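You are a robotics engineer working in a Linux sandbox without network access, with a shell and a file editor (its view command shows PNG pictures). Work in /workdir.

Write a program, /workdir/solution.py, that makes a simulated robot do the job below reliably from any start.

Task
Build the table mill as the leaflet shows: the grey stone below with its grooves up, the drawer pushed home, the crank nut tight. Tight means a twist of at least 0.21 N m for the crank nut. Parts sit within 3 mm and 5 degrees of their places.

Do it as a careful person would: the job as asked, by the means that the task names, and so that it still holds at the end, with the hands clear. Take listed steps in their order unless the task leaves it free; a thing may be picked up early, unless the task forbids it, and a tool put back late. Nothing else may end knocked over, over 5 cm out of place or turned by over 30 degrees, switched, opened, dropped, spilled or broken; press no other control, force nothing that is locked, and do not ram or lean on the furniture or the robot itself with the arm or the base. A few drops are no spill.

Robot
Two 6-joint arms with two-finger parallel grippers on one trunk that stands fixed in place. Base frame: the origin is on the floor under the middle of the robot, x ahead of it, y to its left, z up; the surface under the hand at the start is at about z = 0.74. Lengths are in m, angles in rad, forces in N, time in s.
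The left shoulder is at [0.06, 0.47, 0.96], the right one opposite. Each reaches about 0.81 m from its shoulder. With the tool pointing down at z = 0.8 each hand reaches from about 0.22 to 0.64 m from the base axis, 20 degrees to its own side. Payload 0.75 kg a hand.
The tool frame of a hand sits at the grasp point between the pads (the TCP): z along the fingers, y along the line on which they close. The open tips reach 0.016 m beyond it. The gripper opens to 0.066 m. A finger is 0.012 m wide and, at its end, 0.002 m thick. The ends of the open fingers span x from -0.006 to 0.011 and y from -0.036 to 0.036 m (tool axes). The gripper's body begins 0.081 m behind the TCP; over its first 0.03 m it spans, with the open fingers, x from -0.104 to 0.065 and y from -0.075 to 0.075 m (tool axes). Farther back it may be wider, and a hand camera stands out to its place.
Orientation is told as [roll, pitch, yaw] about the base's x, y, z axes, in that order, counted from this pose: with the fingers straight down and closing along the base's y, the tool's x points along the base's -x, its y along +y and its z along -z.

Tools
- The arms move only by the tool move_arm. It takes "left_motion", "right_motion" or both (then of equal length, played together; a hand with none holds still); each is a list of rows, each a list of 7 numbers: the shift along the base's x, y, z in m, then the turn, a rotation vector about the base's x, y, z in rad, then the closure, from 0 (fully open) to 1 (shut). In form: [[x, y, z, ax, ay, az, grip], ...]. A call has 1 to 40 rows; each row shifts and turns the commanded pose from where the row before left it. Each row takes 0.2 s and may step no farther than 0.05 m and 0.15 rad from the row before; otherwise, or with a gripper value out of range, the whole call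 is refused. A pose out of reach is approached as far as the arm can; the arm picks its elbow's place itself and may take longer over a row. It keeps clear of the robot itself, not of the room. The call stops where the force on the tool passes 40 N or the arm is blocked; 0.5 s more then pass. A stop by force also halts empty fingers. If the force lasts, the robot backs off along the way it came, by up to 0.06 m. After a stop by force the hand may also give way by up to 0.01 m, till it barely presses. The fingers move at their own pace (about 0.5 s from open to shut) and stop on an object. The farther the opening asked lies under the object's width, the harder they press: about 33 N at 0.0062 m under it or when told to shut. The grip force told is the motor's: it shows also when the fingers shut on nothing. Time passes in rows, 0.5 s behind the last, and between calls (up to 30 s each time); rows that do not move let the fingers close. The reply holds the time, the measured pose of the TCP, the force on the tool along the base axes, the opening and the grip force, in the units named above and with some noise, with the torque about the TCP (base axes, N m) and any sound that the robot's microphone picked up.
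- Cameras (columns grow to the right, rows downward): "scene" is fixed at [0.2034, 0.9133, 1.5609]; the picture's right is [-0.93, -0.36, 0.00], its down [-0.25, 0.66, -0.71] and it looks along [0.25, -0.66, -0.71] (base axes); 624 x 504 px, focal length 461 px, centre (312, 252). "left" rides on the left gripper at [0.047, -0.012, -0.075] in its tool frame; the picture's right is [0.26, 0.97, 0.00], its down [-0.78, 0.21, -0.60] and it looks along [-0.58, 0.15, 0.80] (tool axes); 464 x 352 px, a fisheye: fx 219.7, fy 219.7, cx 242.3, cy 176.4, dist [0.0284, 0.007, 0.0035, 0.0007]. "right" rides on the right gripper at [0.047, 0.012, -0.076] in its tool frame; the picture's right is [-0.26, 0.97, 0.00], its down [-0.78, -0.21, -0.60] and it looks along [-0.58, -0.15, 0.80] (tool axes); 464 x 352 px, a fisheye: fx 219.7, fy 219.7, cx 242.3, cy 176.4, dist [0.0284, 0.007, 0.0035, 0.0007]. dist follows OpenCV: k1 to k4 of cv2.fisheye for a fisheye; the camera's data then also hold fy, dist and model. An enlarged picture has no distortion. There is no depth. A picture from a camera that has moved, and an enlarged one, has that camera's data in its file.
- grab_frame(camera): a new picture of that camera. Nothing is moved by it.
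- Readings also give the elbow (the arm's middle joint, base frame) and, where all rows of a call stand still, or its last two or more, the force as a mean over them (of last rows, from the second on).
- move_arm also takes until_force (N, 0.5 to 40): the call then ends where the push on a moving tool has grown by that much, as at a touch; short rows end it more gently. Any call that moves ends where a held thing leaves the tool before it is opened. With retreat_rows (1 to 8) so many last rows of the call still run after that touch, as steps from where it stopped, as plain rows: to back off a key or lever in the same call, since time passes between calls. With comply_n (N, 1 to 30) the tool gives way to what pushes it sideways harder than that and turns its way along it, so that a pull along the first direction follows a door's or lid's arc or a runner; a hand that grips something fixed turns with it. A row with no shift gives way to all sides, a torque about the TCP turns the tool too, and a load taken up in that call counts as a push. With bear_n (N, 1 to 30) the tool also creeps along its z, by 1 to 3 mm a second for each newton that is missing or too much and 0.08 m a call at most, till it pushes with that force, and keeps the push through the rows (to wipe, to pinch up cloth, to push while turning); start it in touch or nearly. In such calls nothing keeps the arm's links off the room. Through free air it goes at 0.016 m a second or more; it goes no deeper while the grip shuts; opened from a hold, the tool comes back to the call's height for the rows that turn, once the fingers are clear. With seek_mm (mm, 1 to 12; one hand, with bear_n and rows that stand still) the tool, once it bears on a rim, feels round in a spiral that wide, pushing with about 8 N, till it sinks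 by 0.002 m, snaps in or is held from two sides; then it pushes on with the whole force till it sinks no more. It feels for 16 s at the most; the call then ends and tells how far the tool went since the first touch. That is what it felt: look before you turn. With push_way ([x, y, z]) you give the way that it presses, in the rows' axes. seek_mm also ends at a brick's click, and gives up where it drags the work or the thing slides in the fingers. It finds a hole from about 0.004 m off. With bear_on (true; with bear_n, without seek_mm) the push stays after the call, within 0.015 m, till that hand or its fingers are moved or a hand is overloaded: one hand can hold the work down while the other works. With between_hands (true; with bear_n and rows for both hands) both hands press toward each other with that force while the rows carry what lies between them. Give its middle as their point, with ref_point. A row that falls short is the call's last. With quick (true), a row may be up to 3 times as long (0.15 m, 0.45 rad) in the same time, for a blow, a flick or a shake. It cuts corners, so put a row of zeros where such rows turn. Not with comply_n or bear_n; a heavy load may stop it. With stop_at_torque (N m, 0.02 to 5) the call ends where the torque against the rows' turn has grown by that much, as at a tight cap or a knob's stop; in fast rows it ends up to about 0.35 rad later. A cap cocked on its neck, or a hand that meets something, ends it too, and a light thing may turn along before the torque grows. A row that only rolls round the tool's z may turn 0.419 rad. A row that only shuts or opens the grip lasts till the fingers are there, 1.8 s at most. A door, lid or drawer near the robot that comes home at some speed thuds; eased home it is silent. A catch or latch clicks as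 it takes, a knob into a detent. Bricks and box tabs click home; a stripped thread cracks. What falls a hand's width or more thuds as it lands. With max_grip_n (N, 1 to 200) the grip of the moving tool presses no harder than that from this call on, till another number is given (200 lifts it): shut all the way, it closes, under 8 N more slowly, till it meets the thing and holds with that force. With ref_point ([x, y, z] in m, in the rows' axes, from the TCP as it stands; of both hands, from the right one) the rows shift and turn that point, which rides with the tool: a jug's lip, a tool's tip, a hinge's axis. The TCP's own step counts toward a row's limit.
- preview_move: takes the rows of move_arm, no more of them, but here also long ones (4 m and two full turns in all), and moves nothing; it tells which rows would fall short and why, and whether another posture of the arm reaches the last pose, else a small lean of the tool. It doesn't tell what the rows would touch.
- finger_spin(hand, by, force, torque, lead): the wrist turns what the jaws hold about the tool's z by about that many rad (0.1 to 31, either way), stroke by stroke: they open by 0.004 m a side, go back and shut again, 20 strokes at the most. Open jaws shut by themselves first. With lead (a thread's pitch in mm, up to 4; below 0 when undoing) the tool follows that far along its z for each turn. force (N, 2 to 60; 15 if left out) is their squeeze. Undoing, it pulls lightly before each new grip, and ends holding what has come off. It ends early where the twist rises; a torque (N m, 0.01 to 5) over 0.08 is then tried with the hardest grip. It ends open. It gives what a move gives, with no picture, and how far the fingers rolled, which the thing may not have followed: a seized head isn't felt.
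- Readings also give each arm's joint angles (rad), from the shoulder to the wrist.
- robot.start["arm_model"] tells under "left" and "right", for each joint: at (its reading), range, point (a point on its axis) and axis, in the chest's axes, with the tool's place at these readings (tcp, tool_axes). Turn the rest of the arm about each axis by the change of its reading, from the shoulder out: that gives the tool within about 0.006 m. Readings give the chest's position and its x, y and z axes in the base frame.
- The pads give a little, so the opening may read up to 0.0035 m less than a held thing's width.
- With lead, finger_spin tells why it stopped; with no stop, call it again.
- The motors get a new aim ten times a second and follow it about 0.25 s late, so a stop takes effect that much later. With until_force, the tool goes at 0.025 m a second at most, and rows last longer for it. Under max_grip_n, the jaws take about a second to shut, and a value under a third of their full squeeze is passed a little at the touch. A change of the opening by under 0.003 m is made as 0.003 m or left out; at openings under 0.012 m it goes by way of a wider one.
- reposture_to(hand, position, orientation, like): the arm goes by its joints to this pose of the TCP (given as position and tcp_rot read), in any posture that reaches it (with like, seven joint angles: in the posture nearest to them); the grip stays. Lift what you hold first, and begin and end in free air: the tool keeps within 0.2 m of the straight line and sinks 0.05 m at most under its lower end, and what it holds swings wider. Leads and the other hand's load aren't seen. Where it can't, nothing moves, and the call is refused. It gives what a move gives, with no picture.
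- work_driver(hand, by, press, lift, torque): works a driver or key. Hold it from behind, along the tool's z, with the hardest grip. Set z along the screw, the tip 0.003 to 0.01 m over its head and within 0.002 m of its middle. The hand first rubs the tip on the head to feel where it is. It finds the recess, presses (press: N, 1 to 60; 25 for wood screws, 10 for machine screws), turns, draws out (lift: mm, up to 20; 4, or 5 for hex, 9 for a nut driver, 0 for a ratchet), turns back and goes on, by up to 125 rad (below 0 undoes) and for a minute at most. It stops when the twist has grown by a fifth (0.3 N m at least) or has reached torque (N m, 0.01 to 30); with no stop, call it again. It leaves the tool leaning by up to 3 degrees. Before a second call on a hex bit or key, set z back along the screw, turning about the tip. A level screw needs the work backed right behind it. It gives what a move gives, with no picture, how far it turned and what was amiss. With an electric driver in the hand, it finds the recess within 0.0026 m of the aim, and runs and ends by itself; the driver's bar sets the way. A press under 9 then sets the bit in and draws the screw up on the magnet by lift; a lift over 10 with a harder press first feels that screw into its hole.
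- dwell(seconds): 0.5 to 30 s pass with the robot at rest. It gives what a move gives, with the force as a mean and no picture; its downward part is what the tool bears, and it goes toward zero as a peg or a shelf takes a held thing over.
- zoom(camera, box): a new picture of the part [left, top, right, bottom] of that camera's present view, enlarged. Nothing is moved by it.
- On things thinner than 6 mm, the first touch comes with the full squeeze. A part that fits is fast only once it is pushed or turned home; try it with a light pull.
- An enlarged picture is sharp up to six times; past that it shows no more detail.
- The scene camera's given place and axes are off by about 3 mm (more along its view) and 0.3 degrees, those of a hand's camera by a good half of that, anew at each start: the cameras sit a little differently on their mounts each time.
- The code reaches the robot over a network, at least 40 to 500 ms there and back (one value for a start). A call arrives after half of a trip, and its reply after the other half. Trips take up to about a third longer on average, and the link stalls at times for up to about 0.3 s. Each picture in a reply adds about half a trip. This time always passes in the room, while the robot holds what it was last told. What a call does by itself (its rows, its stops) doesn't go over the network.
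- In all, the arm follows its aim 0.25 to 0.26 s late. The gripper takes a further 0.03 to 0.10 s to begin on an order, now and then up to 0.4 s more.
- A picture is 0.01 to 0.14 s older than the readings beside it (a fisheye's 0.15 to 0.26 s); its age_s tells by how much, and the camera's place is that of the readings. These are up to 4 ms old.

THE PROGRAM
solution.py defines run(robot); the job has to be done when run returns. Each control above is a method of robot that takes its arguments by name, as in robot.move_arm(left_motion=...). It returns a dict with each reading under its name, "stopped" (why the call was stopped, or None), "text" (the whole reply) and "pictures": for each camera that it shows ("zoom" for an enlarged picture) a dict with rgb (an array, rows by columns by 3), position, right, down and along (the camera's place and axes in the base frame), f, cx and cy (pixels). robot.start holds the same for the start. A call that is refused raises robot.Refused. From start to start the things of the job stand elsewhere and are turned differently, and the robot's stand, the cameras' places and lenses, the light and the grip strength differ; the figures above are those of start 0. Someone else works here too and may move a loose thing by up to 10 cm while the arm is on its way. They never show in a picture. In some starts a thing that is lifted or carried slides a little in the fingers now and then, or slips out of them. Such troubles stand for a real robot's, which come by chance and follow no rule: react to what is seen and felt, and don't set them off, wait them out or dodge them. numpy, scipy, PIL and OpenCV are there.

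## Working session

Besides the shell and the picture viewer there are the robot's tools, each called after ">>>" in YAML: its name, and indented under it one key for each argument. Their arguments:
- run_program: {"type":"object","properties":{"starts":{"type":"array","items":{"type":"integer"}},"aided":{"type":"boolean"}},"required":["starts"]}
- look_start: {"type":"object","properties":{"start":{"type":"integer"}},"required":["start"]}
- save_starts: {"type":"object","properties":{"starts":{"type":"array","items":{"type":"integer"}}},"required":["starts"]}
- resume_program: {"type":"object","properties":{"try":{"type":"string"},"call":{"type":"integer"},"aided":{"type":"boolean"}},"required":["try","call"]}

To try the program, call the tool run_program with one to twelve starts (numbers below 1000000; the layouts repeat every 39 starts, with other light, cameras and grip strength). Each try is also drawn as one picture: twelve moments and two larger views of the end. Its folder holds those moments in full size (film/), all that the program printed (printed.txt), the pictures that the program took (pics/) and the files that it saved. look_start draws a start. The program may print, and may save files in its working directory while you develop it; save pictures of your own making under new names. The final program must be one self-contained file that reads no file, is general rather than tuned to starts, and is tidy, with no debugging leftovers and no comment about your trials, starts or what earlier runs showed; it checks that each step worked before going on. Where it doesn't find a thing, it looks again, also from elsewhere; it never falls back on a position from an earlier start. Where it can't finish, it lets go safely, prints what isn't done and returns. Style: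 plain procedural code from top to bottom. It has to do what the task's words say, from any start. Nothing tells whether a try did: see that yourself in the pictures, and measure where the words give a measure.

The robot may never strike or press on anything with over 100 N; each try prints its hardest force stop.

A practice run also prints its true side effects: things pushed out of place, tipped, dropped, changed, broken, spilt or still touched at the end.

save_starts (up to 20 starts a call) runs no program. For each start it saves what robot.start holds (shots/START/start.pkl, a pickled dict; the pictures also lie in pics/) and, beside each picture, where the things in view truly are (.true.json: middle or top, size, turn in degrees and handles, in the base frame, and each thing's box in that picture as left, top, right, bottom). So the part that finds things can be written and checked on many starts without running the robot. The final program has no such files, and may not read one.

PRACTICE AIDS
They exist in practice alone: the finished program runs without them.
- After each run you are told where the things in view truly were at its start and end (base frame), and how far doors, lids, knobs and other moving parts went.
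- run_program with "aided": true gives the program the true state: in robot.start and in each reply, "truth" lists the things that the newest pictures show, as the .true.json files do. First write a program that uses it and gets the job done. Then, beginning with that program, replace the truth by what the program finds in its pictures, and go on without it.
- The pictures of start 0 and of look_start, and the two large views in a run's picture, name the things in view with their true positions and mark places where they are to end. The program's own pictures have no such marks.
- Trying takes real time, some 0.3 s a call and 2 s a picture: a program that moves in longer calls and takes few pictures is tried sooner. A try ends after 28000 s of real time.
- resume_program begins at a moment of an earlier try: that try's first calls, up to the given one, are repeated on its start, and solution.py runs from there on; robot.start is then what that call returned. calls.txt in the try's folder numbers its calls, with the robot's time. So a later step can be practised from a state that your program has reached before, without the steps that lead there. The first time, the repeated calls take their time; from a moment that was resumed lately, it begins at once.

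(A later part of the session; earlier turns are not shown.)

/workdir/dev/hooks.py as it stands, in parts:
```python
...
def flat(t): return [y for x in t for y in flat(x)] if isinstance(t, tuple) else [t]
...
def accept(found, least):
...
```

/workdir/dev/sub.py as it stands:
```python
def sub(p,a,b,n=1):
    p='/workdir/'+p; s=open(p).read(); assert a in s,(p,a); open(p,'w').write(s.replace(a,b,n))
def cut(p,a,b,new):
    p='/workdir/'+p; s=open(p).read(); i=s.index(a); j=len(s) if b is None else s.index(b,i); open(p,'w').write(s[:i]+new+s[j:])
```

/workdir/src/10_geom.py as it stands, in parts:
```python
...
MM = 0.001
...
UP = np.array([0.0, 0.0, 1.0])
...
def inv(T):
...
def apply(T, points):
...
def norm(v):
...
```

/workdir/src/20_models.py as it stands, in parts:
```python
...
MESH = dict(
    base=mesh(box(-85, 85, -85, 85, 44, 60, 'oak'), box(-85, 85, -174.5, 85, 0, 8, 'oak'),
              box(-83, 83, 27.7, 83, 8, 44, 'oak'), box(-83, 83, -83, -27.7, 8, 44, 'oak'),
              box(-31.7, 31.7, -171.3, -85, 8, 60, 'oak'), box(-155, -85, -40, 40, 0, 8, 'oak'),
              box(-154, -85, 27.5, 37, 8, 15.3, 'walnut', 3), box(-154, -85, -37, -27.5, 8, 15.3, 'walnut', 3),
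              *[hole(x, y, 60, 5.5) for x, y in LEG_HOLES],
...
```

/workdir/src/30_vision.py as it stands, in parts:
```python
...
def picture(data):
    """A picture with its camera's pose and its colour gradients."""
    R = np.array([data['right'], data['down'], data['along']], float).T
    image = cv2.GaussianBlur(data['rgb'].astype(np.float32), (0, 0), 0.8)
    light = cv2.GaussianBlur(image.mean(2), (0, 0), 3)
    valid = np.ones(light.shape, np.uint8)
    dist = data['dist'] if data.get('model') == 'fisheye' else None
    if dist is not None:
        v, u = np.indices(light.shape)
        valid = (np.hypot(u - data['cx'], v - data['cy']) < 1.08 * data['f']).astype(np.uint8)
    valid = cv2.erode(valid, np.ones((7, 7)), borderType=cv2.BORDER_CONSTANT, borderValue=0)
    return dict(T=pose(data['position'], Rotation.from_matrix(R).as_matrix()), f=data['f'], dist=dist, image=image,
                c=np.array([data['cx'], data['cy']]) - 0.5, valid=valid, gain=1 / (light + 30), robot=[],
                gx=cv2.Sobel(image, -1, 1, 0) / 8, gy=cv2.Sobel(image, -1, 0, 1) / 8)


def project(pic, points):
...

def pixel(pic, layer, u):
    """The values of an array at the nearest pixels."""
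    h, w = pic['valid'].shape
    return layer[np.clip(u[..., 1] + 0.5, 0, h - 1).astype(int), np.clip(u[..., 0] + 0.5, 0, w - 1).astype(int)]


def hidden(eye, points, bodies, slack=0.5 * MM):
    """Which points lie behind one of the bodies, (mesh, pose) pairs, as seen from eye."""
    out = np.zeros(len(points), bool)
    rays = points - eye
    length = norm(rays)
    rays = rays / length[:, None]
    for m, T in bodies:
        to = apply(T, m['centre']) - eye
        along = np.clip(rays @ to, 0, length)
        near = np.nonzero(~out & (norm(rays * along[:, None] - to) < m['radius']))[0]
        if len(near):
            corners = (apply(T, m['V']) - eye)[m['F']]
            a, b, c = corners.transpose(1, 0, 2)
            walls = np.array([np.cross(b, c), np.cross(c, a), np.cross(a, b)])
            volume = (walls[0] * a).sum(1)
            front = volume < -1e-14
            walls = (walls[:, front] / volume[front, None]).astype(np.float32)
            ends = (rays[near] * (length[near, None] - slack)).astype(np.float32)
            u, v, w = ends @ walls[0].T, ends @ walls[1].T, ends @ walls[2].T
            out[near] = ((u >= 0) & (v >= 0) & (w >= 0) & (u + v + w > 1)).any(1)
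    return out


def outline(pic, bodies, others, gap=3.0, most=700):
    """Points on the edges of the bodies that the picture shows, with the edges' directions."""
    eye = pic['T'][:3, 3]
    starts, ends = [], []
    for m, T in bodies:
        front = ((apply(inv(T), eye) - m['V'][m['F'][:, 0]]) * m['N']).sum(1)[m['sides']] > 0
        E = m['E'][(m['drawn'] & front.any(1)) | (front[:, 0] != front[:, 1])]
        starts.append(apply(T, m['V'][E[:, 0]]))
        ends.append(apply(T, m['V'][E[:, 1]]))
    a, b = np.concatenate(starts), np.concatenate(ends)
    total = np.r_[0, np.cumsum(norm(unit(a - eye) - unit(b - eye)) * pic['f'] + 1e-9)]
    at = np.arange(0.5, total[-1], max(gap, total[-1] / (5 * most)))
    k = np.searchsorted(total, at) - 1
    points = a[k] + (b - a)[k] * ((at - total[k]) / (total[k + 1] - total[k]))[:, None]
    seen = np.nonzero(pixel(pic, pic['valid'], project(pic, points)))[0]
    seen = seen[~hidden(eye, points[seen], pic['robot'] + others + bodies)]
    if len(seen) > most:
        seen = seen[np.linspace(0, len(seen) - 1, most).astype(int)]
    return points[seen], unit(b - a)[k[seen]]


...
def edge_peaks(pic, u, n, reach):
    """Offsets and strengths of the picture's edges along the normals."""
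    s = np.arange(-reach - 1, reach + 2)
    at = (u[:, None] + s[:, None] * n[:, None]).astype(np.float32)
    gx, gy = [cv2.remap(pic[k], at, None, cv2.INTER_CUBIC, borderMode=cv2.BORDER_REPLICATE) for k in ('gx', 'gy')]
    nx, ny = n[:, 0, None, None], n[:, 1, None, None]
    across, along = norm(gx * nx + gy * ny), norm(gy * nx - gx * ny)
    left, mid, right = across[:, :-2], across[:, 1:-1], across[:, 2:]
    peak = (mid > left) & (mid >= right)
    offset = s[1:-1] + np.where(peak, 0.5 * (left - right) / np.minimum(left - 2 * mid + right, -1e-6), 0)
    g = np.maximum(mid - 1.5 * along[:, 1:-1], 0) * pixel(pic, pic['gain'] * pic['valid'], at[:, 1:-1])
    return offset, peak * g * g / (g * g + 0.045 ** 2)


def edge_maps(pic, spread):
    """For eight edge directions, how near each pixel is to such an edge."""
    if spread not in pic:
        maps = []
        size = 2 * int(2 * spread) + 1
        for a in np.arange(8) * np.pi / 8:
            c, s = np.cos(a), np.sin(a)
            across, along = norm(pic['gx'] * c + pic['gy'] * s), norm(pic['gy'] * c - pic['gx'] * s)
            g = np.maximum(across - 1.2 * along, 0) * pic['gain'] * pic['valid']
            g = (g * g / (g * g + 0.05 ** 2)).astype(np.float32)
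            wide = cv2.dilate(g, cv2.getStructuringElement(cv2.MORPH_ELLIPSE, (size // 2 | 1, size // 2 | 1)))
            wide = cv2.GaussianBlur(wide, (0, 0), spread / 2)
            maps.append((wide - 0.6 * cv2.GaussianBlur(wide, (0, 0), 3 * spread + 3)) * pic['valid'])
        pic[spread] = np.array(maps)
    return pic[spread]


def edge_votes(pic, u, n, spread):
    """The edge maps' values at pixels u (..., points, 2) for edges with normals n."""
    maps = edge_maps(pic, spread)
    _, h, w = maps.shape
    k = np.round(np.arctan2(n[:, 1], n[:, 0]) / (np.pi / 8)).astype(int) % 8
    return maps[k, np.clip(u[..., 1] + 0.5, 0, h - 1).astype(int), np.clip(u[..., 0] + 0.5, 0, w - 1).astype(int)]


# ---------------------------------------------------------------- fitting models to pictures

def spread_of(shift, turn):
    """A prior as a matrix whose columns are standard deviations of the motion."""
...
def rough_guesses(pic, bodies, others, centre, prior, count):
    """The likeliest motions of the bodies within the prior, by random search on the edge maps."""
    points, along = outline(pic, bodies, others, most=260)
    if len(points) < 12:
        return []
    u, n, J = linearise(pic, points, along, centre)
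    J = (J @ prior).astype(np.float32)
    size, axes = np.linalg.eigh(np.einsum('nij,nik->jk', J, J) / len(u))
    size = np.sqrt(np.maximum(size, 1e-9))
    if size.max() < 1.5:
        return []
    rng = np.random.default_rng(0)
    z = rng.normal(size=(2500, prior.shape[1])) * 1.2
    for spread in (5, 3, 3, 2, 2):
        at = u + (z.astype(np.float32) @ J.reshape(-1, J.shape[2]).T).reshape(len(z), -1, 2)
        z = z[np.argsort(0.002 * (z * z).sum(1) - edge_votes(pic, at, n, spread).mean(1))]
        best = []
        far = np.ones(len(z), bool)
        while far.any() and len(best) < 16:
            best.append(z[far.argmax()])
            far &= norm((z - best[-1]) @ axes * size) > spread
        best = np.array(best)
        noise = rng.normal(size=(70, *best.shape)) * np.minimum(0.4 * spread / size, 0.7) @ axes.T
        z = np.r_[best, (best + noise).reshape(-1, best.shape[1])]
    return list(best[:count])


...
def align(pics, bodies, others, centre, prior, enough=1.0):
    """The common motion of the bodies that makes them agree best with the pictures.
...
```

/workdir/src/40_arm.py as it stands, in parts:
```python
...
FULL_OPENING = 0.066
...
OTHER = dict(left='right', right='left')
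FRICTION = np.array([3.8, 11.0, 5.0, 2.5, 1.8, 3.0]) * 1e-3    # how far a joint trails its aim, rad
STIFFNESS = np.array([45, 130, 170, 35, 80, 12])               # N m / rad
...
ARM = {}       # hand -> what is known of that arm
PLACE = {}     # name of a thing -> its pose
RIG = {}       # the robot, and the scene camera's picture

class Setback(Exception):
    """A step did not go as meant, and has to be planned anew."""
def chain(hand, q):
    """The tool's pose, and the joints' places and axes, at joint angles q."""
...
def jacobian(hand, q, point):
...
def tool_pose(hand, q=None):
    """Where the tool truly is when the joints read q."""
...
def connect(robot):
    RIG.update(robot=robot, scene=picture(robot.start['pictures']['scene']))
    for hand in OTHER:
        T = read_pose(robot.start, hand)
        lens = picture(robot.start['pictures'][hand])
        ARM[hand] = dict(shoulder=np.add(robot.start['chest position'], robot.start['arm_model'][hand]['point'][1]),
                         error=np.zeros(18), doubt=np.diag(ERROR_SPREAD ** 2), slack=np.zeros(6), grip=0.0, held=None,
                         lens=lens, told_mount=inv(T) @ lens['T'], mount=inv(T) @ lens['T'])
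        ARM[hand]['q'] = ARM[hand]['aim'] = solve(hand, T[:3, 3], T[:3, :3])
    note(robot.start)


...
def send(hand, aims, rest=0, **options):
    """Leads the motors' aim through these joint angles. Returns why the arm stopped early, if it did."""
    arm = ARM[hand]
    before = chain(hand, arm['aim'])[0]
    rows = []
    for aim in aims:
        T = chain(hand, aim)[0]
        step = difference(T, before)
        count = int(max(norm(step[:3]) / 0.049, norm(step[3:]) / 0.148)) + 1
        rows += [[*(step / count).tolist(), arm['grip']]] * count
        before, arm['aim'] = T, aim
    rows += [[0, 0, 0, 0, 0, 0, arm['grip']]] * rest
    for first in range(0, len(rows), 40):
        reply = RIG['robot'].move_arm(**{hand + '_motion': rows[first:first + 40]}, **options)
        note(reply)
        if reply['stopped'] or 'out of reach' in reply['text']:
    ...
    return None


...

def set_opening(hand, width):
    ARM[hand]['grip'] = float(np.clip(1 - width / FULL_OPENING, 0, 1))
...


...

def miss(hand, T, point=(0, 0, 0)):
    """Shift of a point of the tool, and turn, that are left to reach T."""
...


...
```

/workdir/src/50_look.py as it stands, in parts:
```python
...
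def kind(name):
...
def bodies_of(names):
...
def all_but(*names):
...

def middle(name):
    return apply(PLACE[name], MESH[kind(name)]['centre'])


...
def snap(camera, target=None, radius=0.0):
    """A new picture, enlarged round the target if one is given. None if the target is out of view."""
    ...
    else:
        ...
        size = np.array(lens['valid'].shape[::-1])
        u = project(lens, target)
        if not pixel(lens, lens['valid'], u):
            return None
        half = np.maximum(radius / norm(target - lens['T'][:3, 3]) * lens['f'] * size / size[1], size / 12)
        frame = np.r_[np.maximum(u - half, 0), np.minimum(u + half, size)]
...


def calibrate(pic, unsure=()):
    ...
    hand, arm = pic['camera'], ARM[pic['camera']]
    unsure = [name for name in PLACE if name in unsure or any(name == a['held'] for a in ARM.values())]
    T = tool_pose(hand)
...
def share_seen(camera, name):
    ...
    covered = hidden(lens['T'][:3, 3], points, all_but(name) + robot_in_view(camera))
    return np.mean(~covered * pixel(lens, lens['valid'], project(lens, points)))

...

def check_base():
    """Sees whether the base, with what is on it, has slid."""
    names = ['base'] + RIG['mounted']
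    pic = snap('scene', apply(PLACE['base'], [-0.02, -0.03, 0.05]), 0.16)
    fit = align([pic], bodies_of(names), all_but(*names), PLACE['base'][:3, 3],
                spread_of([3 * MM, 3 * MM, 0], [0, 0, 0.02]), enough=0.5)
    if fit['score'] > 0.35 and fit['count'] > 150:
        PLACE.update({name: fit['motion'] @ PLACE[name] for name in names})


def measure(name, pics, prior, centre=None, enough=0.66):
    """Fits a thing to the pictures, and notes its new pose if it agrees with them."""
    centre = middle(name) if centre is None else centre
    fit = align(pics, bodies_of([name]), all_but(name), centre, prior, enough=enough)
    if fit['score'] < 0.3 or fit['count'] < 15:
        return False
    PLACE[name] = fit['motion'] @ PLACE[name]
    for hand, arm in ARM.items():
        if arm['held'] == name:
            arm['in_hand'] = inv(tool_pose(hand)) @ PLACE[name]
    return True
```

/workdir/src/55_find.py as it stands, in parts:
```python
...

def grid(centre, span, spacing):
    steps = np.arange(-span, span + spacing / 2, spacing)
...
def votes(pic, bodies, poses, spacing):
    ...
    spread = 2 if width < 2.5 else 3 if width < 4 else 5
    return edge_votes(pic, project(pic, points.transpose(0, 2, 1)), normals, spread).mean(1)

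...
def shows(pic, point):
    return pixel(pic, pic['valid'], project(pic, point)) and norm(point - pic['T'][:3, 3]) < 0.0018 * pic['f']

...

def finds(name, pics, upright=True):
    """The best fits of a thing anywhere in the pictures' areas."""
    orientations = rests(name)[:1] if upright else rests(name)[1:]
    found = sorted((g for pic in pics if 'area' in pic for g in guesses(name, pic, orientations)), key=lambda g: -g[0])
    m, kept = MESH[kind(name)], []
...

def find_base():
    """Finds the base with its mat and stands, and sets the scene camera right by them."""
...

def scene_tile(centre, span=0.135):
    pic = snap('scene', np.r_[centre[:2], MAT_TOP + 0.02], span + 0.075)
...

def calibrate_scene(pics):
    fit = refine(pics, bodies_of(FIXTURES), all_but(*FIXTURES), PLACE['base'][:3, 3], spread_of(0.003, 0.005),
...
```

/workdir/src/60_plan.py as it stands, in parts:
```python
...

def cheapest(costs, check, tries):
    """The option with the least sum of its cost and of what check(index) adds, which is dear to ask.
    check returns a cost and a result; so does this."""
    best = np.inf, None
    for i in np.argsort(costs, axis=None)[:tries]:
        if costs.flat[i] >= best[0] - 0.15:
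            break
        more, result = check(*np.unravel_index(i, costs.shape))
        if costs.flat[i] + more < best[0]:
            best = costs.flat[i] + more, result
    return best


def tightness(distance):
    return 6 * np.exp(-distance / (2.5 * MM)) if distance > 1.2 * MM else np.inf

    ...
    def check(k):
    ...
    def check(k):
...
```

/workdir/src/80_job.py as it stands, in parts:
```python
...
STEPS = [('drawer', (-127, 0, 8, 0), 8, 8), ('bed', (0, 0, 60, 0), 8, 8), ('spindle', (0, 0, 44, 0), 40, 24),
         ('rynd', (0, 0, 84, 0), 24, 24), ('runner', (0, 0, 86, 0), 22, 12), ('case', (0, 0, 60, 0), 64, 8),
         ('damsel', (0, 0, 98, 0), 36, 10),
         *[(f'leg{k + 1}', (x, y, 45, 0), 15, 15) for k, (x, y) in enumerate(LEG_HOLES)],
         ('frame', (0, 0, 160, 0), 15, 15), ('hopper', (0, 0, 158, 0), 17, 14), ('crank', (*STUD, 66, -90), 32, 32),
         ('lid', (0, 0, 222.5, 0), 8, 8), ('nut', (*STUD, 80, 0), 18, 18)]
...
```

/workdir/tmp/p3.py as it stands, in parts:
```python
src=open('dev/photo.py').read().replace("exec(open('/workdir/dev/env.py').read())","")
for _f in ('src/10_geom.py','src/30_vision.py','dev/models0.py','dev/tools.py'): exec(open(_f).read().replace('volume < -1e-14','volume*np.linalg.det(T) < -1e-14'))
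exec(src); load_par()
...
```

```bash
cd /workdir; cp -r src tmp/src_v1; python3 - <<'EOF'
exec(open('dev/sub.py').read())
# ---- vision: smaller maps, shared cache
sub('src/30_vision.py', """f=data['f'], dist=dist, image=image,
                c=np.array([data['cx'], data['cy']]) - 0.5, valid=valid, gain=1 / (light + 30), robot=[],""",
"""f=data['f'], dist=dist, maps={},
                c=np.array([data['cx'], data['cy']]) - 0.5, valid=valid, gain=1 / (light + 30), robot=[],""")
cut('src/30_vision.py', 'def edge_maps', '# ---------------------------------------------------------------- fitting', '''def edge_maps(pic, spread):
    """For eight edge directions, how near each pixel is to such an edge (in hundredths)."""
    if spread not in pic['maps']:
        maps = []
        size = 2 * int(2 * spread) + 1
        for a in np.arange(8) * np.pi / 8:
            c, s = np.cos(a), np.sin(a)
            across, along = norm(pic['gx'] * c + pic['gy'] * s), norm(pic['gy'] * c - pic['gx'] * s)
            g = np.maximum(across - 1.2 * along, 0) * pic['gain'] * pic['valid']
            g = (g * g / (g * g + 0.05 ** 2)).astype(np.float32)
            wide = cv2.dilate(g, cv2.getStructuringElement(cv2.MORPH_ELLIPSE, (size // 2 | 1, size // 2 | 1)))
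            wide = cv2.GaussianBlur(wide, (0, 0), spread / 2)
            near = (wide - 0.6 * cv2.GaussianBlur(wide, (0, 0), 3 * spread + 3)) * pic['valid']
            maps.append(np.round(100 * near).astype(np.int8))
        pic['maps'][spread] = np.array(maps)
    return pic['maps'][spread]


def edge_votes(pic, u, n, spread):
    """The mean of the edge maps over pixels u (..., points, 2) for edges with normals n."""
    k = np.round(np.arctan2(n[:, 1], n[:, 0]) / (np.pi / 8)).astype(int) % 8
    return edge_maps(pic, spread)[(k, *nearest_pixels(pic, u))].mean(-1) / 100


''')
cut('src/30_vision.py', 'def pixel(', 'def hidden', '''def nearest_pixels(pic, u):
    h, w = pic['valid'].shape
    return np.clip(u[..., 1] + 0.5, 0, h - 1).astype(int), np.clip(u[..., 0] + 0.5, 0, w - 1).astype(int)


def in_view(pic, points):
    return pic['valid'][nearest_pixels(pic, project(pic, points))] > 0


''')
sub('src/30_vision.py', "seen = np.nonzero(pixel(pic, pic['valid'], project(pic, points)))[0]", "seen = np.nonzero(in_view(pic, points))[0]")
sub('src/30_vision.py', "* pixel(pic, pic['gain'] * pic['valid'], at[:, 1:-1])", "* (pic['gain'] * pic['valid'])[nearest_pixels(pic, at[:, 1:-1])]")
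sub('src/30_vision.py', "edge_votes(pic, at, n, spread).mean(1))]", "edge_votes(pic, at, n, spread))]")

# ---- arm
sub('src/40_arm.py', "FRICTION = np", """JOINT_ENDS = np.array([[-3.0, -1.78, 0.25, -3.0, 0.03, -3.0], [3.0, 1.21, 3.05, 3.0, 2.18, 3.0]])
FRICTION = np""")
sub('src/40_arm.py', "    for aim in aims:\n        T = chain", "    for aim in aims:\n        aim = np.clip(aim, *JOINT_ENDS)\n        T = chain")
sub('src/40_arm.py', "RIG = {}       # the robot, and the scene camera's picture", "RIG = {}       # the robot, the scene camera, and how far the job has got")
cut('src/40_arm.py', 'def set_opening', 'def miss', '''def set_opening(hand, width, **options):
    ARM[hand]['grip'] = float(np.clip(1 - width / FULL_OPENING, 0, 1))
    send(hand, [], 1, **options)


def relax(hand, joints=1):
    """Shifts the motors' aim until the tool, where it stands, presses no more. joints: which of them yield."""
    arm = ARM[hand]
    for _ in range(2):
        J = jacobian(hand, arm['q'], chain(hand, arm['q'])[0][:3, 3])
        send(hand, [arm['aim'] + joints * 0.75 * (J.T @ arm['wrench']) / STIFFNESS], 2)
    arm['slack'] = arm['slack'] * (1 - joints)


''')
sub('src/40_arm.py', "    RIG.update(robot=robot, scene=picture(robot.start['pictures']['scene']))",
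 "    RIG.update(robot=robot, scene=picture(robot.start['pictures']['scene']), mounted=[], lost={}, whim=0.0)")

# ---- looking
sub('src/50_look.py', """        u = project(lens, target)
        if not pixel(lens, lens['valid'], u):
            return None
""", """        if not in_view(lens, target):
            return None
        u = project(lens, target)
""")
sub('src/50_look.py', "np.mean(~covered * pixel(lens, lens['valid'], project(lens, points)))", "np.mean(~covered & in_view(lens, points))")
sub('src/50_look.py', "    unsure = [name for name in PLACE if name in unsure or any(name == a['held'] for a in ARM.values())]", "    unsure = [name for name in PLACE if name in unsure or holder(name)]")
sub('src/50_look.py', "def middle(name):", '''def holder(name):
    return next((hand for hand, arm in ARM.items() if arm['held'] == name), None)


def forget(name):
    RIG['lost'][name] = middle(name)
    del PLACE[name]


def middle(name):''')
cut('src/50_look.py', 'def check_base', None, '''def check_base():
    """Sees whether the base, with what is on it, has slid."""
    names = ['base'] + RIG['mounted']
    pic = snap('scene', apply(PLACE['base'], [-0.02, -0.03, 0.05]), 0.16)
    for widen in (1, 4, 12):
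        fit = align([pic], bodies_of(names), all_but(*names), PLACE['base'][:3, 3],
                    widen * spread_of([3 * MM, 3 * MM, 0], [0, 0, 0.015]), enough=0.5)
        if fit['score'] > 0.45 and fit['count'] > 150:
            PLACE.update({name: fit['motion'] @ PLACE[name] for name in names})
            return


def fitted(name, T, pics, prior, centre, enough):
    """The thing's best pose near T, and how well the pictures bear it out."""
    fit = align(pics, [(MESH[kind(name)], T)], all_but(name), centre, prior, enough)
    return fit['score'] * min(fit['count'] / 30, 1), fit['motion'] @ T


def measure(name, pics, prior, centre=None, enough=0.66, motions=()):
    """Fits a thing to the pictures, and notes its new pose if it agrees with them. Where it agrees poorly, the fit
    is tried again farther afield, also after each of the motions."""
    centre = middle(name) if centre is None else centre
    score, T = fitted(name, PLACE[name], pics, prior, centre, enough)
    if score < 0.5:
        far = max((fitted(name, motion @ PLACE[name], pics, 4 * prior, centre, 1) for motion in (np.eye(4), *motions)),
                  key=lambda f: f[0])
        if far[0] > max(score + 0.06, 0.45):
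            score, T = far
    if score < 0.36:
        return False
    PLACE[name] = T
    if holder(name):
        ARM[holder(name)]['in_hand'] = inv(tool_pose(holder(name))) @ T
    return True


def confirm(name, pics, prior):
    """Measures a thing that ought to be there."""
    if not measure(name, pics, prior):
        if not holder(name):
            forget(name)
        raise Setback(f'the {kind(name)} is not where it should be')
''')

# ---- finding
sub('src/55_find.py', "normals, spread).mean(1)", "normals, spread)")
sub('src/55_find.py', "return pixel(pic, pic['valid'], project(pic, point)) and norm", "return in_view(pic, point) and norm")
sub('src/55_find.py', "def finds(name, pics, upright=True):", "def finds(name, pics, upright):")
sub('src/55_find.py', "def find_base():", '''def unexplained(pic):
    """The picture without the edges of the things whose places are known."""
    known = np.zeros_like(pic['valid'])
    known[nearest_pixels(pic, project(pic, outline(pic, all_but(), [], 1.5, 8000)[0]))] = 1
    return dict(pic, gain=pic['gain'] * (1 - cv2.dilate(known, np.ones((3, 3)))), maps={})


def missing():
    return [name for name in STEPS if name not in PLACE]


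def find_in(pics):
    """Looks for the missing parts in the pictures: first for those that stand upright, then for fallen ones."""
    found = []
    for upright, least in ((True, 0.52), (False, 0.4)):
        if missing():
            fresh = [dict(clean, area=area) for clean in map(unexplained, pics) for area in clean['areas']]
            found += [f for name in missing() for f in finds(name, fresh, upright)]
            accept(found, least)


def find_base():''')
sub('src/55_find.py', "for pic in pics if 'area' in pic for g in", "for pic in pics for g in")
cut('src/55_find.py', 'def scene_tile(', 'def calibrate_scene', '''def tile_centres():
    """The middles of squares that cover the mat and the table round it."""
    return [apply(PLACE['base'], [x, y, 0]) for x in (-0.165, 0.105) for y in (-0.445, -0.175, 0.095, 0.365)]


def scene_tiles():
    pics = [(snap('scene', centre + 0.02 * UP, TILE + 0.075), centre) for centre in tile_centres()]
    return [dict(pic, areas=[(centre, TILE)]) for pic, centre in pics if pic]


''')
sub('src/55_find.py', "def grid(", "TILE = 0.135    # half the side of a square of the table that is searched in one picture\n\n\ndef grid(")

# ---- planning
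cut('src/60_plan.py', 'def cheapest', 'def tightness', '''def cheapest(costs, check, tries):
    """The option with the least sum of its cost and of what check(index) adds, which is dear to ask.
    check returns a cost and a result; so does this. After setbacks the choice is varied by RIG['whim']."""
    ranks = costs + RIG['whim'] * np.random.default_rng(round(10 * RIG['whim'])).random(costs.shape)
    least, best = np.inf, (np.inf, None)
    for i in np.argsort(ranks, axis=None)[:tries]:
        if ranks.flat[i] >= least - 0.15:
            break
        more, result = check(*np.unravel_index(i, costs.shape))
        if ranks.flat[i] + more < least:
            least, best = ranks.flat[i] + more, (costs.flat[i] + more, result)
    return best


''')
EOF
grep -n "finds\|scene_tile\|pixel(" src/*.py dev/tools.py dev/hooks.py | head -20
```

```text
src/55_find.py:105:def finds(name, pics, upright):
src/55_find.py:153:            found += [f for name in missing() for f in finds(name, fresh, upright)]
src/55_find.py:184:def scene_tiles():
src/80_job.py:41:    tiles = scene_tiles()
src/80_job.py:45:    accept([f for name in names if name not in PLACE for f in finds(name, tiles)], 0.3)
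dev/hooks.py:92:        log('finds', name, name in PLACE, *[f"{s:.2f}@{(apply(T, MESH[kind(name)]['centre'])[:2] * 1e3).round()}" for s, T, n in sorted(found, key=lambda f: -f[0]) if n == name][:5])
```

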